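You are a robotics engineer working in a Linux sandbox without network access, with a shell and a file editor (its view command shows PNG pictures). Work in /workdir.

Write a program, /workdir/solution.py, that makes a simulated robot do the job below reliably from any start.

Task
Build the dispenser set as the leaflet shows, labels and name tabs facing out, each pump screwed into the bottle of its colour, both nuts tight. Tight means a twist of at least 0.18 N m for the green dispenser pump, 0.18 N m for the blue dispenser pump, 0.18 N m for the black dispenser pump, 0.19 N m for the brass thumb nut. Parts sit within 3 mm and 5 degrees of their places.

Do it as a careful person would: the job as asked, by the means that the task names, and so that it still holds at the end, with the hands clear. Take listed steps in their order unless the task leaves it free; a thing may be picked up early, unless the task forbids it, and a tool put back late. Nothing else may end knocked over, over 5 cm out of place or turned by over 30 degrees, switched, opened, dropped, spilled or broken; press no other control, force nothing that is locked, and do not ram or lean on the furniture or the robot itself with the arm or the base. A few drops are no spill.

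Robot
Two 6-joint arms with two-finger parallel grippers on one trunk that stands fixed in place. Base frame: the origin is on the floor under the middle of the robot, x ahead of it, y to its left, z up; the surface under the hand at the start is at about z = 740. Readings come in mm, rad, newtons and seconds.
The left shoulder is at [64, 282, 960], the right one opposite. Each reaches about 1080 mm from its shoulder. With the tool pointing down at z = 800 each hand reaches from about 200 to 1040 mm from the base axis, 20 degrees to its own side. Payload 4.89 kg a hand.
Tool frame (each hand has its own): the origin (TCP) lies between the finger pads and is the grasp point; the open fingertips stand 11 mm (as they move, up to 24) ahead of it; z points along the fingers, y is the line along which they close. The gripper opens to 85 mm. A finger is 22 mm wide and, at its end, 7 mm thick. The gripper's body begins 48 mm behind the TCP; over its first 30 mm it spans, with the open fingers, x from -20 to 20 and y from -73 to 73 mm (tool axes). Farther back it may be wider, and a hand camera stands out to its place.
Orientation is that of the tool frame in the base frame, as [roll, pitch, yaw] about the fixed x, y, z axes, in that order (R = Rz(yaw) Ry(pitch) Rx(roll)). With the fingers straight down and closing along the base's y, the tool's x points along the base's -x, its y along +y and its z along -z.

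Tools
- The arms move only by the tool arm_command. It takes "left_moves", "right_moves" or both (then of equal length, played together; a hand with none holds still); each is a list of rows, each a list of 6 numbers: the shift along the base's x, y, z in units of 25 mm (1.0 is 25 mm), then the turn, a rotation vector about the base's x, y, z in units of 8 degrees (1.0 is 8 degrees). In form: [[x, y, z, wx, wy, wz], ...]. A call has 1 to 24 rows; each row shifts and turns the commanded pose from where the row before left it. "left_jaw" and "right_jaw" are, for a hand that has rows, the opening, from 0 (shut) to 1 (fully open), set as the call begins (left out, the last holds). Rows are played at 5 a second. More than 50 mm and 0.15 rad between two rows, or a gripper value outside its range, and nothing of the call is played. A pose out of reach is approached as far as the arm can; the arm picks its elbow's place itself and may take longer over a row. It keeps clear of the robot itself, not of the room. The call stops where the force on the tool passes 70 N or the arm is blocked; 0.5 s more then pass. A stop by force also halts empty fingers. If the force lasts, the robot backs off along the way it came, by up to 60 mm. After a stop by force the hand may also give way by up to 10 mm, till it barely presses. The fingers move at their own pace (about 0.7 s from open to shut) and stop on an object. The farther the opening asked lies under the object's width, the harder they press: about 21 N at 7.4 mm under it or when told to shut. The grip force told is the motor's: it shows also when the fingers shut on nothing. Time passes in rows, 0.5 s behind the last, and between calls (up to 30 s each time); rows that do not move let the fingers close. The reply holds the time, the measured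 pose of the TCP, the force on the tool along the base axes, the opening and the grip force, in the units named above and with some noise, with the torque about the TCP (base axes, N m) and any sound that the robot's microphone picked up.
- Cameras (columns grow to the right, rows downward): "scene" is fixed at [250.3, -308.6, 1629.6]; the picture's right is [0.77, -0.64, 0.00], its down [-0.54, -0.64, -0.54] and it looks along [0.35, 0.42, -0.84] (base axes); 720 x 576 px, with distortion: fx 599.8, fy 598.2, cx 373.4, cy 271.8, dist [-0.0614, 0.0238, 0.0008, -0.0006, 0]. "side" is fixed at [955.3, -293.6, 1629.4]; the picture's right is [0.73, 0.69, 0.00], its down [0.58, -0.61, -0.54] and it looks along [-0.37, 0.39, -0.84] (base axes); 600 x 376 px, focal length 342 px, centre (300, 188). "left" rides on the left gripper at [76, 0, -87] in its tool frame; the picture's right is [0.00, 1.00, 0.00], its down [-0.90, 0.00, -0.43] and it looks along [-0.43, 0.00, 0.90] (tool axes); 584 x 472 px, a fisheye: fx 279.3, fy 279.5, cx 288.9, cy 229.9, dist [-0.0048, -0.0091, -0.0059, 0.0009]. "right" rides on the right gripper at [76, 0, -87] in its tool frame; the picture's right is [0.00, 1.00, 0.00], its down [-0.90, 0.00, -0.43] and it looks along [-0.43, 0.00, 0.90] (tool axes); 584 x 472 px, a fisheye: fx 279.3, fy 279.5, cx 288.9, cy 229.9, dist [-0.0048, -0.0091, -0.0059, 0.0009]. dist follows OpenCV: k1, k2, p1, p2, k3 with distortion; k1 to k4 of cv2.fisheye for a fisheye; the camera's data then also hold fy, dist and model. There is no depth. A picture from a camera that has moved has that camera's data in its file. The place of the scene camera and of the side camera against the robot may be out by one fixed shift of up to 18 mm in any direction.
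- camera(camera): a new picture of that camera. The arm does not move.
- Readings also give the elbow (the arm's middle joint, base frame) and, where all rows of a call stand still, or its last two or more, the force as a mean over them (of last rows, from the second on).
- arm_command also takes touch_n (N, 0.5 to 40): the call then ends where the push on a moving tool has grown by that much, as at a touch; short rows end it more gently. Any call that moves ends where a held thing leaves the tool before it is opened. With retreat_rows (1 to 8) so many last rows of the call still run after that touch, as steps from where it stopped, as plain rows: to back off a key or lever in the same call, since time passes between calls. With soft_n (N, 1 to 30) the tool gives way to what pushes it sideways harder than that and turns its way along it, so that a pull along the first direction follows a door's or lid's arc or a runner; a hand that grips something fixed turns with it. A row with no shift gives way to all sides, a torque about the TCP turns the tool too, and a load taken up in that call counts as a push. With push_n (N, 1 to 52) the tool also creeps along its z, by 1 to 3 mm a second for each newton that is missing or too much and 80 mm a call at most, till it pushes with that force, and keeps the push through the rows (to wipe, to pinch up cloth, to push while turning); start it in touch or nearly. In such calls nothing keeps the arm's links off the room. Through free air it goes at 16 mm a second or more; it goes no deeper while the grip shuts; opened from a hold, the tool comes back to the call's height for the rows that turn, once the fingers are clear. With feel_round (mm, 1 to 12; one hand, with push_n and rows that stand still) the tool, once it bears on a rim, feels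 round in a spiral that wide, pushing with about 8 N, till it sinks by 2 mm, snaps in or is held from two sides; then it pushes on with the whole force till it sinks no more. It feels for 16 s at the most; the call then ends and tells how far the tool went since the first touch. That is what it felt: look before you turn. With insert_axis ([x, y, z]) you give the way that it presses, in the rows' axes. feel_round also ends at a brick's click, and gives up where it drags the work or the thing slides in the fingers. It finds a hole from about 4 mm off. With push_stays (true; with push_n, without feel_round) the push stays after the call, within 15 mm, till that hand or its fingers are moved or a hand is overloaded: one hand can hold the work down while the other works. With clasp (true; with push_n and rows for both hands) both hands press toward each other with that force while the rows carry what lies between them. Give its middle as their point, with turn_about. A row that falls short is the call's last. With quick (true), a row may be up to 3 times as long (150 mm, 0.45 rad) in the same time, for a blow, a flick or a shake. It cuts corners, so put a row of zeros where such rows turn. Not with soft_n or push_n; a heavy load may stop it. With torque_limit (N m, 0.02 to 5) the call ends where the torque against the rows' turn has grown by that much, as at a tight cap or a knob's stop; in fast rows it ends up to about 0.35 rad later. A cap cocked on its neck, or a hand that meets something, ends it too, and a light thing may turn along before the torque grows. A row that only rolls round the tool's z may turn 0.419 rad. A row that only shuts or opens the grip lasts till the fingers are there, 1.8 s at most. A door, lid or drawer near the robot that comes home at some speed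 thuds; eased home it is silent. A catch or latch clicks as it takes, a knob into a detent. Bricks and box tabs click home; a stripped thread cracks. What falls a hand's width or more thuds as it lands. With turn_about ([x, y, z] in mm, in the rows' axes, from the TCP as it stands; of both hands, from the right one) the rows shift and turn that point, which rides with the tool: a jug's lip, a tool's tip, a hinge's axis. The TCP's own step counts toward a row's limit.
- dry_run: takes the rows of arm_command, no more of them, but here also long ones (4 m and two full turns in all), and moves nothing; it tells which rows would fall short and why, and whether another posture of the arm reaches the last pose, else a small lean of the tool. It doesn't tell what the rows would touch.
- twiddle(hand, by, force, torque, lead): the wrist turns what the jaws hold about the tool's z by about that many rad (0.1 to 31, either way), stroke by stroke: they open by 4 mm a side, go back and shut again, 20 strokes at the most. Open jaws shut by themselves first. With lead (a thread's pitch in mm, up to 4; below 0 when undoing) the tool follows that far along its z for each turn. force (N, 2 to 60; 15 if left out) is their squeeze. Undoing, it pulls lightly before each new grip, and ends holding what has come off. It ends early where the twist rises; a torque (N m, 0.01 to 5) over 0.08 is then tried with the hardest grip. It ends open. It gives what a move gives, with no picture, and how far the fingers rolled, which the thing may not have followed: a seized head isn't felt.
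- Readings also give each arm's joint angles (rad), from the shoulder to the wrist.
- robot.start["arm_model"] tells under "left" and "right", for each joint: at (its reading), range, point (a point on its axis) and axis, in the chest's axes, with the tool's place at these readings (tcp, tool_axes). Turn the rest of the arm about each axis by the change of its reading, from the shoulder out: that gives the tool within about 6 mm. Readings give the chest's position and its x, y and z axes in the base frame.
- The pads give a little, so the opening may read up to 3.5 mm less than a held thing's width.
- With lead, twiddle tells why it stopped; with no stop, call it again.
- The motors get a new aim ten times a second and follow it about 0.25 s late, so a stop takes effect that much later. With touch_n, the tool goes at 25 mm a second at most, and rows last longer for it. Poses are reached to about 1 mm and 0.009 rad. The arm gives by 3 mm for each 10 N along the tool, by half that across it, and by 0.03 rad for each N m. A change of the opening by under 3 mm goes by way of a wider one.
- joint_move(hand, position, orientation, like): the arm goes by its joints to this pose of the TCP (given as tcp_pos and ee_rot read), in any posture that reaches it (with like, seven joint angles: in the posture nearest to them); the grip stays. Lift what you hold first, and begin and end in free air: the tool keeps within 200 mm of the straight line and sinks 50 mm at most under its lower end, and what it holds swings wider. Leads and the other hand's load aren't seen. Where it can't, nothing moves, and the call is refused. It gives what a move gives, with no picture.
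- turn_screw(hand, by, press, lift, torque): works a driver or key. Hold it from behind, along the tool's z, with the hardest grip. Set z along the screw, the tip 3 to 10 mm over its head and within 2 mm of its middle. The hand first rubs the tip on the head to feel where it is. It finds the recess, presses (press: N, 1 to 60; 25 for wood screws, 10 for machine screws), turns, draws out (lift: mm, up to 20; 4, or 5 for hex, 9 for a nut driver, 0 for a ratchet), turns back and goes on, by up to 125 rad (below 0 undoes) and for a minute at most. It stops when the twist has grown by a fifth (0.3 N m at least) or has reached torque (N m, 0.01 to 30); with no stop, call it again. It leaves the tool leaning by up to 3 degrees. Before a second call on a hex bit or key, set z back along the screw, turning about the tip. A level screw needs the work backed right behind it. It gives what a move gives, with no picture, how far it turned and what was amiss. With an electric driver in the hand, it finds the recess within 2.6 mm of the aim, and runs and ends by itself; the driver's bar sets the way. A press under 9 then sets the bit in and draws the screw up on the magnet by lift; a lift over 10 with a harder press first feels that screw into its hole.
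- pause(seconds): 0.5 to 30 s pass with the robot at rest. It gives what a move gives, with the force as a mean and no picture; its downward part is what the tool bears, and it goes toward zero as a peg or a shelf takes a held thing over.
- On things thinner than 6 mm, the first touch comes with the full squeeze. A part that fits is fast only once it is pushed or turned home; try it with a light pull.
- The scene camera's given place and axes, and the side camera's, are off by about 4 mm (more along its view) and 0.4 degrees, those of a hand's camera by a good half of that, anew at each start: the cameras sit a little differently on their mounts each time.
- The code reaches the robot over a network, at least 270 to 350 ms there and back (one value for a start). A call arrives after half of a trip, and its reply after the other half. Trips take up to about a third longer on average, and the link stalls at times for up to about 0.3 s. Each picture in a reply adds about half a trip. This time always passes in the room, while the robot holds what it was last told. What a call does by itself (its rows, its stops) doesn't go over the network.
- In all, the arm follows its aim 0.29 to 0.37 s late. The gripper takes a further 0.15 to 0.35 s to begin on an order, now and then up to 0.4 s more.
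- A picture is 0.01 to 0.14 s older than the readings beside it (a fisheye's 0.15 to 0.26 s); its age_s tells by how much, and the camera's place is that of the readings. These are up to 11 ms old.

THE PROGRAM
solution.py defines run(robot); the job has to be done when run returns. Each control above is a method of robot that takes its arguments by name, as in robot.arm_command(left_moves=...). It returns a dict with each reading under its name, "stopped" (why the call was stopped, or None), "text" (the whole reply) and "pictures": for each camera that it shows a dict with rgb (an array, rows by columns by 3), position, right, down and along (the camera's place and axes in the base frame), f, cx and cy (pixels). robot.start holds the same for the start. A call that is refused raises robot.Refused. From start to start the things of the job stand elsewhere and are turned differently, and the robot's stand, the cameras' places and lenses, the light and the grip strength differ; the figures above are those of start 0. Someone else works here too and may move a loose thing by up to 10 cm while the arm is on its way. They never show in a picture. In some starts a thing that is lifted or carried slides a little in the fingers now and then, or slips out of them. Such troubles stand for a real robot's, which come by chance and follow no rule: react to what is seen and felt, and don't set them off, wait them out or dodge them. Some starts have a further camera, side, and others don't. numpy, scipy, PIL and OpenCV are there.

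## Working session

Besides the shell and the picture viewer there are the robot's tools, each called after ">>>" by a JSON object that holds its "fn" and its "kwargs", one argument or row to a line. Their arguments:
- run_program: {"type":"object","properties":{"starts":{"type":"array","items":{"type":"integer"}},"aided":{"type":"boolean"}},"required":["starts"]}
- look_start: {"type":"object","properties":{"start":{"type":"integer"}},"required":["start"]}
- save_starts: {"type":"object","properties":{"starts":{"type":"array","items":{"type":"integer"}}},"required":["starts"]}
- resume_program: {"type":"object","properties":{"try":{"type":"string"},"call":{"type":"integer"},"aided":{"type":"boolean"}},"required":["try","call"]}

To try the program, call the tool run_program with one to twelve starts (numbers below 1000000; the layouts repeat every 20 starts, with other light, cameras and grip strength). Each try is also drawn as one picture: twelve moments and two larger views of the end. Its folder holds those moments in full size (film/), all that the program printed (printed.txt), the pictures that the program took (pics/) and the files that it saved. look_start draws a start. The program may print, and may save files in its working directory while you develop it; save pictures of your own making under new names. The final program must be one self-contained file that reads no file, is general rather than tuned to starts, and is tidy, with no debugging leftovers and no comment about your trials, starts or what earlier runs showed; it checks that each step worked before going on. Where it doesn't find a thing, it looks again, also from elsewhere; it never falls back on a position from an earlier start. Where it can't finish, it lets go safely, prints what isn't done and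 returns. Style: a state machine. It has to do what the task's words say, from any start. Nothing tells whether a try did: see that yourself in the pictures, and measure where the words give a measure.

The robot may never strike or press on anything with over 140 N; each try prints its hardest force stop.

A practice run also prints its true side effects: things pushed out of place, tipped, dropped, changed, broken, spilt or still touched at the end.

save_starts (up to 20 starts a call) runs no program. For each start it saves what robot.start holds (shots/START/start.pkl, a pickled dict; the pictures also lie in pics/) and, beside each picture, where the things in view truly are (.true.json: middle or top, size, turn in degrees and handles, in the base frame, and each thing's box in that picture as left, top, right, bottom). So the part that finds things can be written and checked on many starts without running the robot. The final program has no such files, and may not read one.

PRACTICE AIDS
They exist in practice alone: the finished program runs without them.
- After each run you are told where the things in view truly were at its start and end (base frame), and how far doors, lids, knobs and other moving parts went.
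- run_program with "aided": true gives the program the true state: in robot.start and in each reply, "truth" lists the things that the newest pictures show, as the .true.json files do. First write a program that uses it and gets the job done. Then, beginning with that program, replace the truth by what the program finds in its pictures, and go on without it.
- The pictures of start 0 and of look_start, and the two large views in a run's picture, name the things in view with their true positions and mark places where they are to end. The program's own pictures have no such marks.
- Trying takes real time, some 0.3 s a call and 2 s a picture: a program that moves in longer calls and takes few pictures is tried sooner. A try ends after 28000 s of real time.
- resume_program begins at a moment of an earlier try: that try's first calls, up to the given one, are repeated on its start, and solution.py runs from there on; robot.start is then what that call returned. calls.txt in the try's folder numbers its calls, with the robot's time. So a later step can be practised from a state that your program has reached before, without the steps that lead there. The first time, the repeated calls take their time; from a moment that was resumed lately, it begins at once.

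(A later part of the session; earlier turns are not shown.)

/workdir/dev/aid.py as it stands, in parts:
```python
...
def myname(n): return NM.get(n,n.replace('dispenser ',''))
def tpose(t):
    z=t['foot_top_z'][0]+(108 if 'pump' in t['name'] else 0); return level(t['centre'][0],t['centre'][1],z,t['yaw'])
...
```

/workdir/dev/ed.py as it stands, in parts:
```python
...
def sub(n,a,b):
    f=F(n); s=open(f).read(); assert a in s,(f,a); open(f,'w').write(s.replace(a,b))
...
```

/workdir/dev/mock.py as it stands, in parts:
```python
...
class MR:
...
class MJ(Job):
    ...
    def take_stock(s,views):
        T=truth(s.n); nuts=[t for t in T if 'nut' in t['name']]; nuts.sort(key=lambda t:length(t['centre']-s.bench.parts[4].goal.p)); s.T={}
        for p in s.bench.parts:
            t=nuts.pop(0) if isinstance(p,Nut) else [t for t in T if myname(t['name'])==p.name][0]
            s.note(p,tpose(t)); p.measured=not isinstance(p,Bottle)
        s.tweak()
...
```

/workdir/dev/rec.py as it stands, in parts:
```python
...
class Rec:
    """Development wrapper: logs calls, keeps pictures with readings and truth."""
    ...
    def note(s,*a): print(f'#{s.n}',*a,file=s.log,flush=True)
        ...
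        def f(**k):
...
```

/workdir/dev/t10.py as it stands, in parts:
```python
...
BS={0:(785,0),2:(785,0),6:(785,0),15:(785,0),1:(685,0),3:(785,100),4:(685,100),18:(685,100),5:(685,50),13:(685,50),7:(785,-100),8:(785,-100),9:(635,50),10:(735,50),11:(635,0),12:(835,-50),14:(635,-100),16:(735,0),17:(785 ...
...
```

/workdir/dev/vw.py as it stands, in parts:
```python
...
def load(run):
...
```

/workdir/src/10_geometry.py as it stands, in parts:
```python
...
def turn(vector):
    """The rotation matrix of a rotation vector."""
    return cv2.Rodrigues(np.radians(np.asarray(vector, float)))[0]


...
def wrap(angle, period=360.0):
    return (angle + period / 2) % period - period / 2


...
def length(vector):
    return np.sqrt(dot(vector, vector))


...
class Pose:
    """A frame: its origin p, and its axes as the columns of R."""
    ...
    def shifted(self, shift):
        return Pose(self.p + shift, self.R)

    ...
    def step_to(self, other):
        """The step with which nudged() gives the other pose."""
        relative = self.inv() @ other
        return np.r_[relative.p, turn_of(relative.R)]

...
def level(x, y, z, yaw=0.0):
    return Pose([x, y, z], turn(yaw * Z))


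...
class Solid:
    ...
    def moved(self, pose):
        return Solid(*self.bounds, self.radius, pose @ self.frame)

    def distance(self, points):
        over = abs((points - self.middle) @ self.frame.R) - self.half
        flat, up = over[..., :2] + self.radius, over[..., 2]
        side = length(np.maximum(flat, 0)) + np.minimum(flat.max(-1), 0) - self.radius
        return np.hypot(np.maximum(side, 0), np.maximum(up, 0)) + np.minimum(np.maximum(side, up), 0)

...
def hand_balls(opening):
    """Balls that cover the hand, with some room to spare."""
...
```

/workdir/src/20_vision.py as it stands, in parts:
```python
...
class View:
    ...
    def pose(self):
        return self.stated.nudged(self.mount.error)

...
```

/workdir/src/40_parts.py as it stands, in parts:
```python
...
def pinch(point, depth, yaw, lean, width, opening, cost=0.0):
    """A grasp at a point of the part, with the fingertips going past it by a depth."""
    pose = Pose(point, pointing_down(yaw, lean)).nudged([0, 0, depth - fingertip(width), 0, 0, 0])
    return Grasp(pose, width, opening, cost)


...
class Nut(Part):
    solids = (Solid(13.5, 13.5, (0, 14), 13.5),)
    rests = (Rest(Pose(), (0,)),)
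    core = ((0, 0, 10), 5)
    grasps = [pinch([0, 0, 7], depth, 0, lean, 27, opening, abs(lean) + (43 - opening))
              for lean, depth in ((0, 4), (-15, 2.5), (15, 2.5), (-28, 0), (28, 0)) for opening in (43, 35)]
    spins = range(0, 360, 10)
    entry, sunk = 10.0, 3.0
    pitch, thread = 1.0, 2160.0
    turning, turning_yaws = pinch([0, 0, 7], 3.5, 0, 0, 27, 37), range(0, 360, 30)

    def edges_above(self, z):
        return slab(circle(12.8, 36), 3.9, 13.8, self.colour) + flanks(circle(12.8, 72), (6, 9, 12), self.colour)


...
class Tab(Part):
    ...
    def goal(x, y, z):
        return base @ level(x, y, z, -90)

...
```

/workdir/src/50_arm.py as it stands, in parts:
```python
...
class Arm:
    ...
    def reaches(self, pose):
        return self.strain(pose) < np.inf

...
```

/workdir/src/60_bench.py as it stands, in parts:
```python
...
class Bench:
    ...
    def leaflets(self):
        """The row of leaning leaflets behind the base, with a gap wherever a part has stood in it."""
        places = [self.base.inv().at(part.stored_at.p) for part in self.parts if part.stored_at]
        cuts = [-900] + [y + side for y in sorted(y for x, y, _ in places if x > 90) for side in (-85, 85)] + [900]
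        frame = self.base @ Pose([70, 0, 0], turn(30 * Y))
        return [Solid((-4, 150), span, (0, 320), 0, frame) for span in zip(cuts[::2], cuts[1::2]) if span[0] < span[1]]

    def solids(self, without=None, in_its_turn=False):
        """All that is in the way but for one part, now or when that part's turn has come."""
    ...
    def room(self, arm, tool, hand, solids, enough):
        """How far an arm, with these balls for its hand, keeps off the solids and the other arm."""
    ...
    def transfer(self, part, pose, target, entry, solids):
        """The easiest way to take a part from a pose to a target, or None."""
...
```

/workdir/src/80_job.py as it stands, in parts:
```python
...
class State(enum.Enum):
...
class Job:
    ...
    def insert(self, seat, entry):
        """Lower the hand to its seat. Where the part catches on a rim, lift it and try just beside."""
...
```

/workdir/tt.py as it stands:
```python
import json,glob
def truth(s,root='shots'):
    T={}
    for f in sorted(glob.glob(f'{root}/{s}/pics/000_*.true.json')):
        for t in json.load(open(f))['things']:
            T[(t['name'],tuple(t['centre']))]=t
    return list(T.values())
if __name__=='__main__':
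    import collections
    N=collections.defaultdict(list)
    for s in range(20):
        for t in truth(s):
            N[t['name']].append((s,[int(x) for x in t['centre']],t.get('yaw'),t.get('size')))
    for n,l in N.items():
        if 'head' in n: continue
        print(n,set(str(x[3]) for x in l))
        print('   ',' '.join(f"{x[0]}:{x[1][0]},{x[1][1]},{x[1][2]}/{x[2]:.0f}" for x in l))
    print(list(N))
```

```bash
cd /workdir && cat dev/mock.py dev/core.py dev/rec.py dev/ed.py dev/vw.py dev/lg dev/ds.py; sed -n 1,40p dev/aid.py; cat solution.py; ls; ls tries 2>/dev/null | head -50
```

```text
"""Kinematic mock: runs the whole state machine with truth for vision."""
from plan20 import *
import core
class MR:
    class Refused(Exception): pass
    def __init__(s,st):
        s.start=st; s.r={k:v for k,v in st.items() if k.startswith(('left','right'))}; s.r['stopped']=None; s.n=0; s.rows=0; s.pics=0
    def arm_command(s,**k):
        h='left' if 'left_moves' in k else 'right'; T=toolof(s.r,h); s.n+=1; j=s.job; a=j.arms[h=='right']; s.r=dict(s.r)
        assert len(k[h+'_moves'])<=24
        for r in np.array(k[h+'_moves']):
            s.rows+=1
            if length(r[:3])*25>50 or length(r[3:])*8>(24 if length(np.cross(unit(r[3:]),T.R[:,2]))<.03 else 8.59): print('   BIG ROW',r,j.st)
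            T=T.turned(r[3:]*8).shifted(r[:3]*25); po=a.posture(T)
            if min(po.spare,po.fold)<3 or abs(po.roll)>174: print('   LIMIT',np.round(po[:4]),j.st)
        if 'touch_n' in k and j.hold: T.p[2]=max(T.p[2],(j.transfer.target@j.hold.inv()).p[2])
        s.r[h+'_tcp_pos']=T.p; s.r[h+'_ee_rot']=Rotation.from_matrix(T.R).as_euler('xyz')
        if h+'_jaw' in k:
            w=k[h+'_jaw']*85
            if j.st.startswith('PICK') and w==0: w=j.transfer.grasp.width
            if j.st.startswith(('SCREW','STRAI')): w=max(w,j.part.turning.width)
            s.r[h+'_width']=w
        return s.r
    def pause(s,seconds): s.n+=1; return s.r
class MJ(Job):
    def step(s,state):
        s.st=f"{state.name} {s.part.name if s.part else ''}"; t=time.time(); o=super().step(state)
        if time.time()-t>4: print('   SLOW',s.st,round(time.time()-t))
        if state.name=='PICK': s.out.append(s.part.name.split()[-1][:3]+f":{s.arm.side[0].upper()}{s.transfer.grasp.cost:.0f}"+'*'*int(length(s.transfer.target.p-s.part.set_on.p)>1))
        if state.name=='PLACE': s.T[s.part]=s.part.pose
        return o
    def find_base(s): return s.b
    def take_stock(s,views):
        T=truth(s.n); nuts=[t for t in T if 'nut' in t['name']]; nuts.sort(key=lambda t:length(t['centre']-s.bench.parts[4].goal.p)); s.T={}
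        for p in s.bench.parts:
            t=nuts.pop(0) if isinstance(p,Nut) else [t for t in T if myname(t['name'])==p.name][0]
            s.note(p,tpose(t)); p.measured=not isinstance(p,Bottle)
        s.tweak()
    def tweak(s): pass
    def seen_in_set(s,p,v): return p.pose
    def stroke(s,slack):
        a=s.arm; l=a.posture(a.aim).roll+ROLL_LIMIT; need=s.part.thread+26*isinstance(s.part,Pump)-s.part.turned; a.twist(min(l,need)); return need<l
class FF:
    def __init__(s,e,g,*a,**k): s.pose=g; s.quality=s.best_quality=1
core.Fit=FF; core.measure=lambda p,g,v:g; core.hold_in=lambda v,p,h:h; Arm.calibrate=lambda s,v:None
def look(s): s.robot.pics+=1; return 1
Arm.look=look
def go(n,cls=MJ):
    r=MR(pickle.load(open(f'shots/{n}/start.pkl','rb'))); j=cls(r); r.job=j; j.n=n; j.b=level(*BS[n],740); j.out=[]; t=time.time(); j.run()
    print(n,*j.out,r.n,r.rows,r.pics,f'{time.time()-t:.0f}s',flush=True)
if __name__=='__main__':
    for n in map(int,sys.argv[1:]): go(n)
import glob,pickle,sys,time
for _f in sorted(glob.glob('/workdir/src/*.py')): exec(compile(open(_f).read(),_f,'exec'))
from vw import load,mont
np.set_printoptions(precision=2,suppress=True,linewidth=160)
def toolof(r,h): return Pose(r[h+'_tcp_pos'],Rotation.from_euler('xyz',r[h+'_ee_rot']).as_matrix())
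def mkview(P,M): 
    h=P['cam']; v=View(P,M[h],toolof(P['read'],h),P['read'][h+'_width']); v.P=P; return v
def disp(v): return np.clip(v.rgb*190,0,255).astype(np.uint8)
def draw(v,items=(),fits=(),box=None,s=2):
    im=disp(v); im[v.clear==0]=im[v.clear==0]//2+np.array([40,0,40],np.uint8)
    x0,y0=0,0
    if box is not None:
        c=v.project(np.array(box[0],float)); w=box[1]; x0,y0=int(c[0]-w),int(c[1]-w)
        im=cv2.warpAffine(im,np.float32([[1,0,-x0],[0,1,-y0]]),(2*w,2*w))
    im=cv2.resize(im,None,fx=s,fy=s,interpolation=cv2.INTER_CUBIC)
    def pt(p,c):
        for u in p: cv2.circle(im,tuple(int(round(a)) for a in (u-[x0,y0]+.5)*s-.5),1 if s>1 else 0,c,-1)
    for e,pose in items:
        pt(v.project(pose.at(e.point[e.showing(pose.inv().at(v.pose.p))])),(255,0,0))
    for f in fits:
        for m in f.matches:
            if m.view is v: pt(m.target,(0,255,255))
    return im
def plane(v,o,a,b,w,h,res,oo=(0,0),sg=(1,1),step=10,gain=1):
    from cam import grid
    i,j=np.meshgrid((np.arange(int(w/res))*res-w/2),(np.arange(int(h/res))*res-h/2))
    P=np.array(o,float)+i[...,None]*np.array(a,float)+j[...,None]*np.array(b,float)
    return grid(sample(disp(v),v.project(P),cv2.INTER_CUBIC),w,h,res,step,gain,oo,sg)
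import pickle,time
class Rec:
    """Development wrapper: logs calls, keeps pictures with readings and truth."""
    def __init__(s,r):
        s.r=r; s.start=r.start; s.Refused=r.Refused; s.last=r.start; s.shots=[]; s.tag=''; s.n=0; s.log=open('log.txt','w'); s.T={}
        s._truth(r.start)
    def _truth(s,o):
        ts=o.get('truth') or []
        for t in ts: s.T[t['name']]=t
        s.now=ts
    def note(s,*a): print(f'#{s.n}',*a,file=s.log,flush=True)
    def __getattr__(s,name):
        def f(**k):
            o=getattr(s.r,name)(**k); s.n+=1; s._truth(o)
            if name=='camera':
                P=dict(o['pictures'][k['camera']]); P.update(cam=k['camera'],tag=s.tag,n=s.n,truth=o.get('truth'),read={a:b for a,b in s.last.items() if a not in('pictures','text','arm_model','truth')})
                P.pop('rgb'); s.shots.append(P)
                with open('meta.pkl','ab') as fh: pickle.dump(P,fh)
                s.note('  shot',len(s.shots)-1,k['camera'],s.tag)
            elif 'time_s' in o:
                s.last=o
                hs=[h for h in('left','right') if h+'_moves' in k or k.get('hand')==h]
                extra={a:b for a,b in o.items() if not a.startswith(('left','right','chest','stopped')) and a not in('text','time_s','truth','pictures')}
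                for h in hs:
                    s.note('  ',name[:3],h[0],len(k.get(h+'_moves',[])),{a:(round(b,2) if isinstance(b,float) else b) for a,b in k.items() if 'moves' not in a} or '',o[h+'_tcp_pos'],o[h+'_ee_rot'],'w',o[h+'_width'],'g',o[h+'_grip_force'],'F',o.get(h+'_mean force',o[h+'_wrist_force']),'T',o[h+'_ft_torque'],(o['stopped'] or '')[:150],extra or '')
                if not hs and extra: s.note('  ',name,extra)
            return o
        return f
    def save(s): pass
import glob
def F(n): return glob.glob(f'/workdir/src/{n}*')[0] if isinstance(n,int) else '/workdir/'+n
def sub(n,a,b):
    f=F(n); s=open(f).read(); assert a in s,(f,a); open(f,'w').write(s.replace(a,b))
def between(n,a,b,new):
    f=F(n); s=open(f).read(); i=s.index(a); j=s.index(b,i+1) if b else len(s); open(f,'w').write(s[:i]+new+s[j:])
import pickle,cv2,numpy as np,sys
import glob,os
class Lazy(dict):
    def __missing__(s,k):
        if k=='rgb': return cv2.imread(s['file'])[...,::-1]
        raise KeyError(k)
def load(run):
    d=(glob.glob(f'/workdir/runs/{run}') or glob.glob(f'/workdir/runs/{run}*'))[0]
    if os.path.exists(d+'/shots.pkl'): return pickle.load(open(d+'/shots.pkl','rb'))
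    S=[]
    with open(d+'/meta.pkl','rb') as f:
        while f.peek(1): S.append(Lazy(pickle.load(f)))
    fs=sorted(glob.glob(d+'/pics/*.png'),key=lambda x:int(os.path.basename(x).split('_')[0]))[-len(S):]
    for P,f in zip(S,fs): P['file']=f
    return S
def mont(ims,cols=3,out='/workdir/v/a.png',labels=None,scale=1):
    ims=[cv2.resize(np.ascontiguousarray(i[...,::-1]) if i.ndim==3 else cv2.cvtColor(i,cv2.COLOR_GRAY2BGR),None,fx=scale,fy=scale,interpolation=cv2.INTER_CUBIC if scale>=1 else cv2.INTER_AREA) for i in ims]
    H=max(i.shape[0] for i in ims); W=max(i.shape[1] for i in ims)
    rows=(len(ims)+cols-1)//cols
    M=np.zeros((rows*H,min(cols,len(ims))*W,3),np.uint8)
    for k,i in enumerate(ims):
        cv2.putText(i,str(labels[k] if labels else k),(4,16),0,.55,(0,255,255),1)
        M[k//cols*H:k//cols*H+i.shape[0],k%cols*W:k%cols*W+i.shape[1]]=i
    cv2.imwrite(out,M)
if __name__=='__main__':
    S=load(sys.argv[1]); idx=[int(x) for x in sys.argv[2].split(',')]
    mont([S[i]['rgb'] for i in idx],int(sys.argv[3]) if len(sys.argv)>3 else 3,labels=[f"{i} {S[i].get('tag','')}" for i in idx],out='/workdir/v/'+(sys.argv[4] if len(sys.argv)>4 else 'a')+'.png')
#!/bin/bash
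d=/workdir/runs/$1_start$2; [ -d $d ] || d=$(ls -d /workdir/runs/$1* | head -1)
cat $d/log.txt | grep -v "pump head" | sed -E "s/the force on the tool changed by.*//; s/  */ /g; s/stopped in row ([0-9]+) \([a-z ]*\):/STOP\1/; s/dispenser //; s/ None$//; s/'//g; s/, /,/g; s/\.0([],])/\1/g; s/\[-?[23]\.[0-9]*,-?0[.0-9]*,/[/; s/(left|right)_jaw/jaw/; s/; the commanded.*//; s/push_n: [0-9]*,feel_round: [0-9.]*,insert_axis: .0,0,-1./FEEL/; s/the (left|right) tool went since the first touch/went/"
from core import *
from aid import myname,tpose
RUNS=['011_start%d'%s for s in (104,105,109,110,114,117,118)]
class DS:
    def __init__(s,run):
        s.run=run; s.S=load(run); c=pickle.load(open(f'/workdir/runs/{run}/cal.pkl','rb')); s.base=Pose(*c['base']); s.M={h:Mount() for h in('left','right')}
        for h in s.M: s.M[h].error=c[h]
        s.V={}
    def view(s,i):
        if i not in s.V: s.V[i]=mkview(s.S[i],s.M); s.V[i].i=i
        return s.V[i]
    def tagged(s,tag): return [s.view(i) for i,P in enumerate(s.S) if P['tag'].startswith(tag)]
    def truths(s,v,name): return [t for t in v.P['truth'] if myname(t['name'])==name or ('nut' in name and 'nut' in t['name'])]
    def true(s,v,name):
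        tool=toolof(v.P['read'],v.P['cam']); ts=s.truths(v,name)
        return tpose(min(ts,key=lambda t:length(np.array(t['centre'])-tool.p))) if ts else None
from core import *
from rec import Rec
import traceback
NM={'body wash bottle':'green bottle','conditioner bottle':'blue bottle','lotion bottle':'black bottle'}
def myname(n): return NM.get(n,n.replace('dispenser ',''))
def tpose(t):
    z=t['foot_top_z'][0]+(108 if 'pump' in t['name'] else 0); return level(t['centre'][0],t['centre'][1],z,t['yaw'])
class Aided(Job):
    SCREW=False
    def __init__(s,robot):
        robot.start.setdefault('arm_model',pickle.load(open('/workdir/shots/6/start.pkl','rb'))['arm_model'])
        super().__init__(Rec(robot)); s.t0=time.time()
    def truths(s,part,ts=None):
        return [t for t in (ts or s.robot.now) if myname(t['name'])==part.name or ('nut' in t['name'] and 'nut' in part.name)]
    def tell(s,w=''):
        if s.part:
            for t in s.truths(s.part): s.robot.note('TRUTH',w,t['name'],t['centre'],t.get('yaw'),t.get('tilt'),t.get('foot_top_z'))
    def step(s,state):
        s.robot.tag=f"{state.name} {s.part.name if s.part else ''}"; s.robot.note('STATE',s.robot.tag,s.robot.last['time_s'],round(time.time()-s.t0)); s.tell()
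        s.dump(state)
        try: return super().step(state)
        except Setback as e: s.robot.note('SETBACK',e); raise
    def dump(s,state):
        import io
        class P(pickle.Pickler):
            def persistent_id(_,o):
                if o is s.robot: return 'robot'
                if isinstance(o,View): return 'none'
                if isinstance(o,dict) and 'time_s' in o: return 'reply'
        b=io.BytesIO(); P(b).dump((state,vars(s)))
        with open('states.pkl','ab') as f: pickle.dump((s.robot.n,b.getvalue()),f)
    def resume(s,run,n):
        import io
        with open(glob.glob(f'/workdir/runs/{run}*/states.pkl')[0],'rb') as f:
            while f.peek(1):
                k,b=pickle.load(f)
                if k==n: break
        assert k==n
        class U(pickle.Unpickler):
            def persistent_load(_,k): return {'robot':s.robot,'none':None,'reply':s.robot.start}[k]
import sys; sys.path.insert(0,'/workdir/dev')
from aid import *
def run(robot):
    j=Aided(robot); j.SCREW=False
    try: j.run()
    except Exception: traceback.print_exc(file=sys.stdout)
dev
pics
runs
shots
solution.py
src
start0
tt.py
v
```

```bash
cd /workdir && python3 - <<'E'
import sys; sys.path.insert(0,'dev')
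from ed import *
sub('dev/mock.py',"        if 'touch_n' in k and j.hold: T.p[2]=max(T.p[2],(j.transfer.target@j.hold.inv()).p[2])\n",
"        s.r['stopped']=None\n        if 'touch_n' in k and j.hold and T.p[2]<(j.transfer.target@j.hold.inv()).p[2]: T.p[2]=(j.transfer.target@j.hold.inv()).p[2]; s.r['stopped']='touch'\n")
E
cat dev/plan20.py; export OMP_NUM_THREADS=1 OPENBLAS_NUM_THREADS=1; (python3 dev/mock.py 0 1 2 3 4 5 6 7 8 9 > /tmp/m1.txt 2>&1 &  python3 dev/mock.py 10 11 12 13 14 15 16 17 18 19 > /tmp/m2.txt 2>&1; wait); cat /tmp/m1.txt /tmp/m2.txt | cut -c1-220 | head -120
```

```text
from t10 import *
NM={'body wash bottle':'green bottle','conditioner bottle':'blue bottle','lotion bottle':'black bottle'}
def myname(n): return NM.get(n,n.replace('dispenser ',''))
def tpose(t):
    z=t['foot_top_z'][0]+(108 if 'pump' in t['name'] else 0); return level(t['centre'][0],t['centre'][1],z,t['yaw'])
if __name__=='__main__':
  for s in (range(20) if len(sys.argv)<2 else map(int,sys.argv[1:])):
    st=pickle.load(open(f'shots/{s}/start.pkl','rb'))
    class R: start=st
    A=[Arm(R,h) for h in('left','right')]
    for a,sg in zip(A,(1,-1)): a.aim=Pose([380,600*sg,1080],pointing_down())
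    B=Bench(level(*BS[s],740),A); T=truth(s); nuts=[t for t in T if 'nut' in t['name']]; nuts.sort(key=lambda t:np.hypot(t['centre'][0]-60,t['centre'][1]-420))
    for p in B.parts:
        t=nuts.pop(0) if isinstance(p,Nut) else [t for t in T if myname(t['name'])==p.name][0]
        p.pose=p.stored_at=tpose(t)
    out=[];t0=time.time()
    for p in B.parts:
        tr=B.transfer(p,p.pose,[p.goal.turned(y*Z) for y in p.yaws],p.entry)
        out.append(p.name.split()[-1][:3]+':'+('----' if not tr else f"{tr.arm.side[0].upper()}{tr.grasp.cost:.0f}"))
        p.pose=p.goal
    print(s,*out,round(time.time()-t0,1))
   SLOW CHOOSE blue bottle 4
   SLOW CHOOSE green bottle 5
PICK: no hand can take the left nut
PICK: no hand can take the left nut
PICK: no hand can take the left nut
PICK: no hand can take the left nut
PICK: no hand can take the left nut
PICK: no hand can take the left nut
PICK: no hand can take the left nut
PICK: no hand can take the left nut
PICK: no hand can take the left nut
Not done: left nut, right nut, black pump, blue pump, green pump, drip trough, black name tab, blue name tab, green name tab.
0 bot:L2 bot:L2 bot:L2 bar:R0 149 1463 72 82s
The dispenser set is built.
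1 bot:L2 bot:L2 bot:R2 bar:L0 nut:L0 nut:L0 pum:R0 pum:R0 pum:R0 tro:L0 tab:L7 tab:L7 tab:L7 364 2745 92 14s
The dispenser set is built.
2 bot:L2 bot:L2 bot:L2 bar:L0 nut:L0 nut:R0 pum:R0 pum:R0 pum:R12 tro:R0 tab:L7 tab:L7 tab:L7 366 2819 92 13s
The dispenser set is built.
3 bot:L2 bot:L2 bot:L2 bar:L0 nut:L0 nut:R0 pum:R12 pum:L0 pum:R32 tro:L0 tab:L7 tab:L7 tab:L7 366 2778 92 14s
The dispenser set is built.
4 bot:L2 bot:L2 bot:L2 bar:R0 nut:L0 nut:R0 pum:L0 pum:L0 pum:L0 tro:L0 tab:L7 tab:L7 tab:L7 365 2769 92 15s
The dispenser set is built.
5 bot:L2 bot:L2 bot:L2 bar:R0 nut:L0 nut:R0 pum:R0 pum:L0 pum:R0 tro:R0 tab:R7 tab:L7 tab:L7 366 2828 92 13s
The dispenser set is built.
6 bot:L2 bot:L2 bot:L2 bar:L0 nut:L0 nut:R0 pum:R0 pum:R0 pum:R12 tro:L0 tab:L7 tab:L7 tab:L7 367 2721 92 11s
The dispenser set is built.
7 bot:L2* bot:R2 bot:R2 bot:L2 bar:R0 nut:R0 nut:R0 pum:R0 pum:R0 pum:R0 tro:R0 tab:L7 tab:L7 tab:L7 385 2962 97 21s
The dispenser set is built.
8 bot:R2 bot:L2 bot:L2 bar:R0 nut:L0 nut:R0 pum:R0 pum:R0 pum:R0 tro:R0 tab:L7 tab:L7 tab:L7 368 2819 92 12s
The dispenser set is built.
9 bot:L2 bot:L2 bot:L2 bar:R0 nut:R0 nut:R0 pum:R0 pum:L0 pum:R0 tro:L0 tab:R7 tab:R7 tab:R7 368 2798 92 15s
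The dispenser set is built.
10 bot:L2 bot:L2 bot:L2 bar:L0 nut:L0 nut:L0 pum:R0 pum:R0 pum:R12 tro:L0 tab:L7 tab:L7 tab:L7 367 2750 92 16s
The dispenser set is built.
11 bot:R2 bot:L2 bot:R2 bar:L0 nut:R0 nut:L0 pum:R0 pum:R0 pum:R0 tro:L0 tab:R7 tab:L7 tab:L7 371 2941 92 16s
The dispenser set is built.
12 bot:R10 bot:L14 bot:L2 bar:R0 nut:R15 nut:R0 pum:R0 pum:R12 pum:R22 tro:R0 tab:L7 tab:L7 tab:L7 374 2942 92 22s
The dispenser set is built.
13 bot:L2 bot:L2 bot:L2 bar:R0 nut:L0 nut:L0 pum:R0 pum:L0 pum:R0 tro:L0 tab:L7 tab:L7 tab:L7 367 2816 92 15s
The dispenser set is built.
14 bot:L2 bot:L2 bot:L2 bar:L0 nut:R15 nut:R0 pum:R0 pum:R0 pum:R0 tro:L0 tab:R7 tab:L7 tab:L7 370 2768 92 16s
The dispenser set is built.
15 bot:L2 bot:L2 bot:L2 bar:R0 nut:L0 nut:R0 pum:R0 pum:R0 pum:R12 tro:R0 tab:R7 tab:R7 tab:R7 368 2836 92 17s
The dispenser set is built.
16 bot:L2 bot:L2 bot:L2 bar:L0 nut:L0 nut:R0 pum:R0 pum:R0 pum:R0 tro:L0 tab:L7 tab:L7 tab:L7 366 2731 92 15s
The dispenser set is built.
17 bot:L2 bot:L2 bot:L2 bar:L0 nut:L0 nut:R0 pum:R0 pum:L12 pum:R22 tro:R0 tab:L7 tab:L7 tab:L7 369 2850 92 15s
The dispenser set is built.
18 bot:L2 bot:L2 bot:L2 bar:R0 nut:L0 nut:R0 pum:L0 pum:L0 pum:R12 tro:R0 tab:L7 tab:L7 tab:L7 368 2822 92 15s
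PICK: no hand can take the black bottle
PICK: no hand can take the black bottle
PICK: no hand can take the black bottle
PICK: no hand can take the black bottle
PICK: no hand can take the black bottle
PICK: no hand can take the black bottle
PICK: no hand can take the black bottle
PICK: no hand can take the black bottle
PICK: no hand can take the black bottle
Not done: black bottle, blue bottle, green bottle, locking bar, left nut, right nut, black pump, blue pump, green pump, drip trough, black name tab, blue name tab, green name tab.
19 77 824 45 10s
```

```bash
cd /workdir && cat dev/t10.py | head -20; cat > dev/t13.py <<'E'
from mock import *
def setup(n):
    r=MR(pickle.load(open(f'shots/{n}/start.pkl','rb'))); j=MJ(r); r.job=j; j.n=n; j.b=level(*BS[n],740); j.out=[]
    j.bench=Bench(j.b,j.arms); j.take_stock(None); return j
if __name__=='__main__':
  for n in (0,19):
    j=setup(n); B=j.bench
    for p in B.parts: print(p.name, B.base.inv()@p.pose)
    for t in truth(n):
        if myname(t['name']) not in [p.name for p in B.parts] and 'nut' not in t['name']: print('  ',t['name'],np.array(t['centre'])-B.base.p,t.get('size'),t.get('yaw'))
E
python3 dev/t13.py
```

```text
from core import *
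import os; os.chdir('/workdir'); sys.path.insert(0,'/workdir')
from tt import truth
BS={0:(785,0),2:(785,0),6:(785,0),15:(785,0),1:(685,0),3:(785,100),4:(685,100),18:(685,100),5:(685,50),13:(685,50),7:(785,-100),8:(785,-100),9:(635,50),10:(735,50),11:(635,0),12:(835,-50),14:(635,-100),16:(735,0),17:(785,50),19:(735,-50)}
if __name__=='__main__':
  for key in ('bottle','nut','black dispenser pump','green name','locking','trough'):
    print(key,' '.join(f"{s}:"+'|'.join(sorted(set(f"{t['centre'][0]-BS[s][0]:.0f},{t['centre'][1]-BS[s][1]:.0f}" for t in truth(s) if key in t['name'] and 'head' not in t['name']))) for s in range(20)))
  print({(t['name'],str(t.get('size'))) for s in range(20) for t in truth(s) if not any(k in t['name'] for k in('bottle','tab','nut'))})
  st=pickle.load(open('shots/6/start.pkl','rb'))
  class R: start=st
  print(np.array(st['arm_model']['left']['point']),np.array(st['arm_model']['left']['axis']))
  A={h:Arm(R,h) for h in('left','right')}
  print(vars(A['left']).keys(),A['left'].wrist_offset,A['right'].wrist_offset,A['left'].wrist_link,A['left'].hand_length,A['left'].full_stretch)
  for P in load('008')[:13]:
    h=P['cam'];r=P['read'];p=toolof(r,h);q=np.array(r[h+'_joint angles'])
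    print(h,np.round(A[h].posture(p)[:3]),A[h].posture(p).joints[1].round(),r[h+"_elbow"],np.degrees(q).round(0),round(817.2-np.sqrt(425**2+392.2**2+2*425*392.2*np.cos(q[3]))))
  print({(t['name'],str(t.get('size')),str(t['centre'])) for r in('006','008','009') for P in load(r) for t in P['truth'] if any(k in t['name'] for k in('rack','rest','block','hold','stand','leaf'))})
black bottle [-123.0, 379.0, 0.0] yaw 29.0 tilt 0.0
blue bottle [50.0, 181.0, 0.0] yaw 178.0 tilt 0.0
green bottle [-230.0, 344.0, 0.0] yaw 147.0 tilt 0.0
locking bar [-170.0, -60.0, 14.0] yaw -95.0 tilt 0.0
left nut [-26.0, -187.0, 0.0] yaw 107.0 tilt 0.0
right nut [-263.0, -139.0, 0.0] yaw 124.0 tilt 0.0
black pump [-61.0, -271.0, 115.0] yaw -91.0 tilt 0.0
blue pump [-131.0, -270.0, 115.0] yaw -91.0 tilt 0.0
green pump [9.0, -272.0, 115.0] yaw -91.0 tilt 0.0
drip trough [-258.0, 10.0, 0.0] yaw -88.0 tilt 0.0
black name tab [-146.0, 274.0, 5.0] yaw -113.0 tilt 0.0
blue name tab [-72.0, 242.0, 5.0] yaw -113.0 tilt 0.0
green name tab [-109.0, 258.0, 5.0] yaw -113.0 tilt 0.0
   blue dispenser pump head [-131. -275.  156.] None None
   black dispenser pump head [ -61. -276.  156.] None None
   green dispenser pump head [   9. -277.  156.] None None
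black bottle [81.0, 285.0, 0.0] yaw 96.0 tilt 0.0
blue bottle [-61.0, 311.0, 0.0] yaw 33.0 tilt 0.0
green bottle [39.0, 213.0, 0.0] yaw 118.0 tilt 0.0
locking bar [-171.0, -9.0, 14.0] yaw -101.0 tilt 0.0
left nut [-217.0, -196.0, 0.0] yaw 9.0 tilt 0.0
right nut [-253.0, -280.0, 0.0] yaw 48.0 tilt 0.0
black pump [-26.0, -282.0, 115.0] yaw -88.0 tilt 0.0
blue pump [-96.0, -285.0, 115.0] yaw -88.0 tilt 0.0
green pump [44.0, -280.0, 115.0] yaw -88.0 tilt 0.0
drip trough [-258.0, 4.0, 0.0] yaw 89.0 tilt 0.0
black name tab [-243.0, 216.0, 5.0] yaw -80.0 tilt 0.0
blue name tab [-164.0, 230.0, 5.0] yaw -80.0 tilt 0.0
green name tab [-203.0, 223.0, 5.0] yaw -80.0 tilt 0.0
   blue dispenser pump head [ -95. -290.  156.] None None
   black dispenser pump head [ -25. -287.  156.] None None
   green dispenser pump head [  45. -285.  156.] None None
```

```bash
cd /workdir && ls shots/19 shots/19/pics shots/0/pics; python3 - <<'E'
import cv2,numpy as np
import glob
a=[cv2.imread(glob.glob(f'/workdir/shots/{n}/pics/*scene.png')[0]) for n in (0,19)]
cv2.imwrite('/workdir/v/a.png',np.hstack(a))
E
```

```text
shots/0/pics:
000_left.json
000_left.png
000_left.true.json
000_right.json
000_right.png
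000_right.true.json
000_scene.json
000_scene.png
000_scene.true.json
000_side.json
000_side.png
000_side.true.json

shots/19:
pics
start.pkl

shots/19/pics:
000_left.json
000_left.png
000_left.true.json
000_right.json
000_right.png
000_right.true.json
000_scene.json
000_scene.png
000_scene.true.json
000_side.json
000_side.png
000_side.true.json
```

View /workdir/v/a.png

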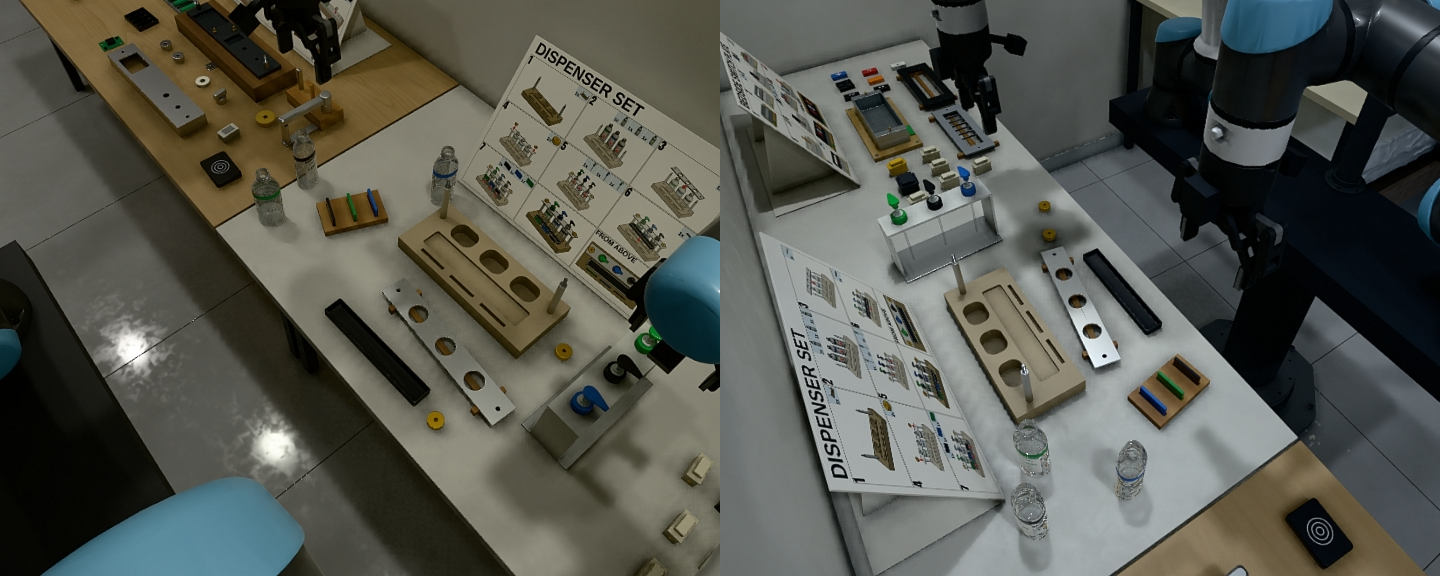

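```bash
cd /workdir && cat > dev/t14.py <<'E'
from t13 import *
j=setup(0); B=j.bench; p=B.parts[4]
for turnflag in (False,True):
  S=B.solids(p,turnflag); around=S+[s.moved(p.pose) for s in p.solids]
  res=[]
  for arm in j.arms:
    for gi,g in enumerate(p.grasps):
        for spin in p.spins:
            tool=p.pose@level(0,0,0,spin)@g.pose
            if not arm.reaches(tool): continue
            r=min(B.room(arm,tool.shifted(z*Z),hand_balls(g.opening),around,5) for z in (0,15,30,45,60,72))
            res.append((r,arm.side,gi,wrap(p.pose.yaw+spin)))
  res.sort(reverse=True); print([(round(a,1),b,c,round(d)) for a,b,c,d in res[:8]])
  r,side,gi,yaw=res[0]; g=p.grasps[gi]; tool=level(*p.pose.p,yaw)@g.pose; h=hand_balls(g.opening)
  for z in (0,30,60):
   for s in around:
    d=s.distance(tool.shifted(z*Z).at(h[:,:3]))-h[:,3]
    if d.min()<3: print(z,round(d.min(),1),s.middle-B.base.p,h[d.argmin()])
E
python3 dev/t14.py
```

```text
[(np.float64(-0.7), 'right', 6, 157), (np.float64(-1.2), 'right', 9, -23), (np.float64(-1.2), 'right', 7, 157), (np.float64(-1.2), 'left', 9, -23), (np.float64(-1.4), 'left', 9, -33), (np.float64(-1.6), 'right', 8, -23), (np.float64(-1.6), 'left', 8, -23), (np.float64(-2.5), 'left', 8, -33)]
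0 1.8 [  0.   0. -50.] [-11.  -29.   21.9   1.5]
0 -0.7 [-30.   0.  16.] [-11.   -33.    -9.24   1.5 ]
0 2.3 [ -61.  -271.    57.5] [ 14.    67.21 -76.7    4.  ]
[(np.float64(-3.9), 'right', 7, 157), (np.float64(-3.9), 'right', 1, -133), (np.float64(-4.0), 'right', 0, -133), (np.float64(-4.9), 'right', 1, -83), (np.float64(-4.9), 'right', 0, -83), (np.float64(-5.4), 'right', 9, -23), (np.float64(-5.4), 'left', 9, -23), (np.float64(-5.5), 'right', 1, -93)]
0 0.9 [  0.   0. -50.] [-11.   -25.    22.87   1.5 ]
0 -1.2 [-30.   0.  16.] [-14.   -30.5  -15.13   4.  ]
0 2.4 [ -61.  -271.    57.5] [ 14.    66.61 -73.97   4.  ]
0 2.6 [ -26. -187.    7.] [ 3.67 17.5  16.54  1.5 ]
30 -2.5 [  0.   0. 116.] [ 14.43 -58.85 -55.53   4.  ]
60 -3.9 [  0.   0. 116.] [ 14.   -48.5  -22.13   4.  ]
```

```bash
cd /workdir && python3 - <<'E'
import sys; sys.path.insert(0,'dev')
from ed import *
sub(40,"""    grasps = [pinch([0, 0, 7], depth, 0, lean, 27, opening, abs(lean) + (43 - opening))
              for lean, depth in ((0, 4), (-15, 2.5), (15, 2.5), (-28, 0), (28, 0)) for opening in (43, 35)]""",
"""    grasps = [pinch([0, 0, 7], depth, 0, lean, 27, opening, abs(lean) + (43 - opening) + (4 - depth))
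              for lean, depth in ((0, 4), (0, 0.5), (-15, 1), (15, 1), (-28, 0), (28, 0)) for opening in (43, 33)]""")
sub(60,"if x > 90) for side","if x > 85) for side")
sub(60,"Pose([70, 0, 0], turn(30 * Y))","Pose([82, 0, 0], turn(30 * Y))")
E
python3 dev/t14.py | cut -c1-400; export OMP_NUM_THREADS=1 OPENBLAS_NUM_THREADS=1; python3 dev/mock.py 0 19
```

```text
[(np.float64(-0.7), 'right', 8, 157), (np.float64(-0.9), 'right', 11, -23), (np.float64(-0.9), 'right', 9, 157), (np.float64(-0.9), 'left', 11, -23), (np.float64(-1.6), 'left', 11, -33), (np.float64(-1.6), 'right', 10, -23), (np.float64(-1.6), 'left', 10, -23), (np.float64(-2.4), 'right', 7, -113)]
0 1.8 [  0.   0. -50.] [-11.  -29.   21.9   1.5]
0 -0.7 [-30.   0.  16.] [-11.   -33.    -9.24   1.5 ]
0 2.3 [ -61.  -271.    57.5] [ 14.    67.21 -76.7    4.  ]
[(np.float64(-3.9), 'right', 1, -133), (np.float64(-4.0), 'right', 3, -63), (np.float64(-4.0), 'right', 3, -73), (np.float64(-4.0), 'right', 2, -63), (np.float64(-4.0), 'right', 2, -73), (np.float64(-4.0), 'right', 0, -133), (np.float64(-4.7), 'right', 2, -53), (np.float64(-4.9), 'right', 1, -83)]
0 2.0 [  0.   0. -50.] [-11.   -24.    23.05   1.5 ]
0 -3.9 [   0. -128.   57.] [ 64. -16. -84.   4.]
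0 -0.9 [   0. -128.   65.] [ 64.   -16.   -95.27   4.  ]
0 -3.6 [  0.   0. 116.] [ 64.  -12.8 -87.1   4. ]
0 -3.3 [ -61.  -271.    57.5] [-54.  22. -85.   4.]
0 -3.4 [   9.  -272.    57.5] [-14.    66.34 -73.29   4.  ]
0 1.6 [ -26. -187.    7.] [ -2.2  -16.5   23.05   1.5 ]
30 1.1 [   9.  -272.    57.5] [-14.    59.61 -54.95   4.  ]
PICK: no hand can take the left nut
PICK: no hand can take the left nut
PICK: no hand can take the left nut
PICK: no hand can take the left nut
PICK: no hand can take the left nut
PICK: no hand can take the left nut
PICK: no hand can take the left nut
PICK: no hand can take the left nut
PICK: no hand can take the left nut
Not done: left nut, right nut, black pump, blue pump, green pump, drip trough, black name tab, blue name tab, green name tab.
0 bot:L2 bot:L2 bot:L2 bar:R0 149 1463 72 48s
The dispenser set is built.
19 bot:L12 bot:L2 bot:L2 bar:R0 nut:R0 nut:R0 pum:R0 pum:R0 pum:R0 tro:R0 tab:R7 tab:L7 tab:L7 362 2726 92 9s
```

```bash
cd /workdir && python3 - <<'E'
import sys; sys.path.insert(0,'dev')
from ed import *
sub(40,"""    grasps = [pinch([0, 0, 7], depth, 0, lean, 27, opening, abs(lean) + (43 - opening) + (4 - depth))
              for lean, depth in ((0, 4), (0, 0.5), (-15, 1), (15, 1), (-28, 0), (28, 0)) for opening in (43, 33)]""",
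"""    grasps = [pinch([0, 0, 7], depth - abs(lean) / 14, 0, lean, 27, opening, abs(lean) + (43 - opening))
              for lean in range(-28, 29, 7) for opening, depth in ((43, 4), (34, 1.5))]""")
E
python3 dev/t14.py | cut -c1-400; export OMP_NUM_THREADS=1 OPENBLAS_NUM_THREADS=1; python3 dev/mock.py 0
```

```text
[(np.float64(2.3), 'right', 10, -73), (np.float64(2.3), 'right', 10, -83), (np.float64(2.3), 'left', 10, -73), (np.float64(2.3), 'left', 10, -83), (np.float64(2.1), 'right', 11, -73), (np.float64(2.1), 'left', 11, -73), (np.float64(2.1), 'right', 11, -83), (np.float64(2.1), 'left', 11, -83)]
0 2.3 [  0.   0. -50.] [ 11.  -29.   21.9   1.5]
[(np.float64(-2.1), 'right', 11, -73), (np.float64(-2.1), 'left', 11, -73), (np.float64(-3.0), 'right', 10, -73), (np.float64(-3.0), 'left', 10, -73), (np.float64(-3.5), 'right', 10, -143), (np.float64(-3.8), 'right', 7, 37), (np.float64(-4.0), 'right', 8, -133), (np.float64(-4.7), 'right', 9, -53)]
0 -2.1 [  0.   0. 116.] [ 20.    40.71 -85.81   4.  ]
0 2.1 [ -26. -187.    7.] [ -2.44 -17.    16.63   1.5 ]
30 0.3 [  0.   0. 116.] [ 16.57  50.84 -56.3    4.  ]
   SLOW CHOOSE blue bottle 5
The dispenser set is built.
0 bot:L2 bot:L2 nut:R7* bot:L2 bar:R0 nut:L0 nut:R0 pum:R0 pum:R0 pum:R12 tro:R0 tab:L7 tab:L7 tab:L7 383 3030 97 18s
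```

```bash
cd /workdir && sed -n 40,102p dev/aid.py; cat > dev/build <<'E'
#!/bin/bash
cd /workdir
if [ "$1" = dev ]; then
printf "import sys; sys.path.insert(0,'/workdir/dev')\nimport logged\n$2\nrun=logged.run\n" > solution.py
else
cat src/*.py > solution.py
fi
python3 -c "import ast;ast.parse(open('solution.py').read())"
E
chmod +x dev/build; ls runs | tail -20; ls runs/011_start104; cat runs/011_start104/printed.txt | head
```

```text
            def persistent_load(_,k): return {'robot':s.robot,'none':None,'reply':s.robot.start}[k]
        state,v=U(io.BytesIO(b)).load(); vars(s).update(v); s.t0=time.time(); s.robot.n=n
        s.survey=lambda: state
        d=s.dump; s.dump=lambda st: None
        def first(): del s.survey,s.dump; return state
        s.survey=first
    def take_stock(s,views):
        T={}
        for P in s.robot.shots:
            for t in P['truth']: T[t['name'],tuple(np.round(np.array(t['centre'])/3)) if 'nut' in t['name'] else 0]=t
        T=list(T.values()); nuts=sorted((t for t in T if 'nut' in t['name']),key=lambda t:np.hypot(t['centre'][0]-60,t['centre'][1]-420))
        s.robot.note('BASE',s.bench.base,[a.mount.error for a in s.arms]); pickle.dump(dict(base=(s.bench.base.p,s.bench.base.R),left=s.arms[0].mount.error,right=s.arms[1].mount.error),open('cal.pkl','wb'))
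        for p in s.bench.parts:
            t=(nuts[0] if 'left' in p.name else nuts[-1]) if isinstance(p,Nut) else s.truths(p,T)[0]
            p.pose=p.stored_at=tpose(t)
    def pick(s):
        p=s.part
        if isinstance(p,Bottle):
            s.robot.tag='round '+p.name
            for b in (-90,0,90): s.look_at(p.pose.at([0,0,75]),[(d,b*k,sl) for k in (1,.7,.4) for d,sl in((200,40),(240,35))]); s.tell('round')
            t=s.cur(p.pose.p)
            if t and length(tpose(t).p-p.pose.p)>5: s.robot.note('MOVED early',p.name,p.pose,tpose(t)); p.pose=tpose(t)
            for q in s.bench.parts[:3]:
                for t in s.truths(q):
                    if q.pose and not q.seated and length(tpose(t).p-q.pose.p)>5: s.robot.note('MOVED other',q.name,q.pose,tpose(t)); q.pose=tpose(t)
        return super().pick()
    def cur(s,near):
        ts=[t for t in s.truths(s.part) if not(isinstance(s.part,Nut) and not s.part.seated and not s.hold and t['centre'][2]>850)]
        return min(ts,key=lambda t:length(np.array(t['centre'])-near)) if ts else None
    def close_look(s):
        s.robot.tag='over '+s.part.name; s.arm.look(); t=s.cur(s.part.pose.p)
        if t and length(tpose(t).p-s.part.pose.p)>5: s.robot.note('MOVED',s.part.name,s.part.pose,tpose(t))
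        s.robot.tag='held '+s.part.name
        return t and tpose(t)
    def note_hold(s,v): s.tell('held'); s.robot.note('EXPECT',s.arm.pose@s.hold)
    def check_hold(s,v):
        e=s.arm.pose@s.hold; t=s.cur(e.p); s.tell('hover'); s.robot.note('EXPECT',e)
        if t and not isinstance(s.part,Trough) and (t['tilt']>2 or length(tpose(t).p-e.p)>2.2): s.robot.note('SLID',s.part.name,e,tpose(t),t['tilt'])
        if abs(s.arm.opening-s.transfer.grasp.width)>2.5: raise Setback('lost')
    def find(s):
        s.robot.tag='find '+s.part.name; c=s.arm.aim.p*[1,1,0]+[0,0,760]
        for b in (0,70,-70): s.look_at(c,[(d,b,25) for d in (200,260,330)])
        t=s.cur(c); s.tell('find')
        if t and t['tilt']<3 and s.part.setbacks<2: s.part.pose=tpose(t); return State.PICK
        if t:
            for b in (0,100,-100): s.look_at(np.array(t['centre']),[(d,b,25) for d in (180,260,330)])
        s.part.finished=True; s.part.pose=None; s.robot.note('SKIP',s.part.name); return State.CHOOSE
    def check(s):
        p=s.part; s.arm.look(); s.tell('check')
        if isinstance(p,Bottle) or (isinstance(p,Pump) and p.tight):
            s.robot.tag='front '+p.name; s.look_at(p.goal.at_height(800).at([0,-19,0]),[(190,0,60),(220,0,55),(260,0,50)])
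            for t in s.robot.now:
                if 'bottle' in t['name']: s.robot.note('TRUTH',t['name'],t['centre'],t['yaw'])
        if p.pitch and not p.tight and s.SCREW:
            p.pose=p.pose.at_height(p.goal.p[2]+p.pitch*p.thread/360); return State.SCREW
        p.finished=True; return State.CHOOSE
    def recover(s):
        s.part.setbacks+=1; s.arm.look(); s.tell('recover')
        if s.part.setbacks>4: return State.END
        s.hold=None; s.arm.grip(min(max(s.arm.opening+8,30),85)); s.arm.move(s.arm.aim.shifted(50*Z)); s.part.pose=None; return State.FIND
    def review(s):
        for y,b in ((80,-20),(0,0),(-80,20)): s.look_at(s.bench.base.at([-30,y,70]),[(240,b,50),(280,b,45)])
        return State.END
004_start6
005_start6
006_start26
007_start26
008_start26
009_start26
010_start1
010_start12
011_start102
011_start103
011_start104
011_start105
011_start107
011_start108
011_start109
011_start110
011_start112
011_start114
011_start117
011_start118
cal.pkl
calls.txt
film
film.png
log.txt
meta.pkl
pics
printed.txt
solution.py
states.pkl
```

```bash
cd /workdir && cat > dev/logged.py <<'E'
"""Development wrapper: the real Job, with a log. The truth is only written to the log."""
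from core import *
import core,io,traceback
from rec import Rec
from aid import myname,tpose
SCREW=True; RESUME=None; HOOK=None; LIMIT=3000
class Logged(Job):
    def __init__(s,robot):
        robot.start.setdefault('arm_model',pickle.load(open('/workdir/shots/6/start.pkl','rb'))['arm_model'])
        super().__init__(Rec(robot)); s.t0=time.time()
    def true(s,part,near):
        ts=[t for t in s.robot.now if myname(t['name'])==part.name or ('nut' in t['name'] and 'nut' in part.name)]
        return min(ts,key=lambda t:length(np.array(t['centre'])-near)) if ts else None
    def tell(s,w,part,pose):
        t=s.true(part,pose.p if pose else part.goal.p)
        s.robot.note('  BELIEF',w,part.name,pose,'| TRUE',t and (tpose(t),t['tilt']))
    def step(s,state):
        s.robot.tag=f"{state.name} {s.part.name if s.part and state is not State.CHOOSE else ''}"
        s.robot.note('STATE',s.robot.tag,s.robot.last['time_s'],round(time.time()-s.t0),round(time.process_time()))
        s.dump(state)
        if time.time()-s.t0>LIMIT: print('WATCHDOG'); return State.END
        if state is State.SCREW and not SCREW: s.part.finished=True; s.reviewed=True; return State.CHOOSE
        try: return super().step(state)
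        except (Setback,s.robot.Refused) as e: s.robot.note('SETBACK',e); print(f'#{s.robot.n}',end=' '); raise
    def dump(s,state):
        class P(pickle.Pickler):
            def persistent_id(_,o):
                if o is s.robot: return 'robot'
                if isinstance(o,View): return 'none'
                if isinstance(o,dict) and 'time_s' in o: return 'reply'
        b=io.BytesIO(); P(b).dump((state,vars(s)))
        with open('states.pkl','ab') as f: pickle.dump((s.robot.n,b.getvalue()),f)
    def resume(s,run,n):
        state,v=restore(run,n,s.robot); vars(s).update(v); s.t0=time.time(); s.robot.n=n
        s.dump=lambda st: None
        def first(): del s.survey,s.dump; s.cal(); return state
        s.survey=first
    def cal(s): pickle.dump(dict(base=(s.bench.base.p,s.bench.base.R),left=s.arms[0].mount.error,right=s.arms[1].mount.error,offset=[a.offset for a in s.arms]),open('cal.pkl','wb'))
    def take_stock(s,views):
        s.robot.note('BASE',s.bench.base,[a.mount.error for a in s.arms],[a.offset for a in s.arms]); s.cal()
        super().take_stock(views)
        keep=s.robot.now; s.robot.now=[t for P in s.robot.shots for t in P['truth'] or ()]
        for p in s.bench.parts: s.tell('stock m=%d'%p.measured,p,p.pose)
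        s.robot.now=keep
    def last_look(s,g):
        try: o=super().last_look(g)
        except Setback: s.tell('over-miss',s.part,s.part.pose); raise
        s.tell('over',s.part,o); return o
    def seen_in_set(s,p,v):
        o=super().seen_in_set(p,v); s.tell('set',p,o); return o
def restore(run,n,robot):
    with open(glob.glob(f'/workdir/runs/{run}*/states.pkl')[0],'rb') as f:
        got=None
        while f.peek(1):
            k,b=pickle.load(f)
            if k==n: got=b
    class U(pickle.Unpickler):
        def persistent_load(_,k): return {'robot':robot,'none':None,'reply':robot.start}[k]
    return U(io.BytesIO(got)).load()
def spy(j):
    fi=Fit.__init__
    def init(s,*a,**k): fi(s,*a,**k); Fit.last=s
    Fit.__init__=init
    def q(): f=Fit.last; return f'q {f.quality:.2f} {f.best_quality:.2f} n {f.expected:.0f}'
    m,h,t=core.measure,core.hold_in,j.tell
    def measure(p,g,v):
        o=m(p,g,v)
        if len(v)>1: j.tell('measure',p,o)
        return o
    def hold_in(v,p,hold):
        o=h(v,p,hold); j.tell('held'+(' SLID' if o is not hold else ''),p,v.tool@o); j.robot.note('  HOLDFIT',(v.tool@hold).step_to(Fit.last.pose)); return o
    core.measure,core.hold_in=measure,hold_in
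    Logged.tell0=Logged.tell
    Logged.tell=lambda s,w,p,pose: s.tell0(w+('' if 'stock' in w else ' '+q()),p,pose)
def run(robot):
    j=(HOOK or Logged)(robot); spy(j)
    if RESUME: j.resume(*RESUME)
    try: j.run()
    except Exception: traceback.print_exc(file=sys.stdout)
    print(f'calls {j.robot.n} real {time.time()-j.t0:.0f} cpu {time.process_time():.0f}')
E
dev/build dev "logged.SCREW=True"; cat solution.py
```

```text
import sys; sys.path.insert(0,'/workdir/dev')
import logged
logged.SCREW=True
run=logged.run
```

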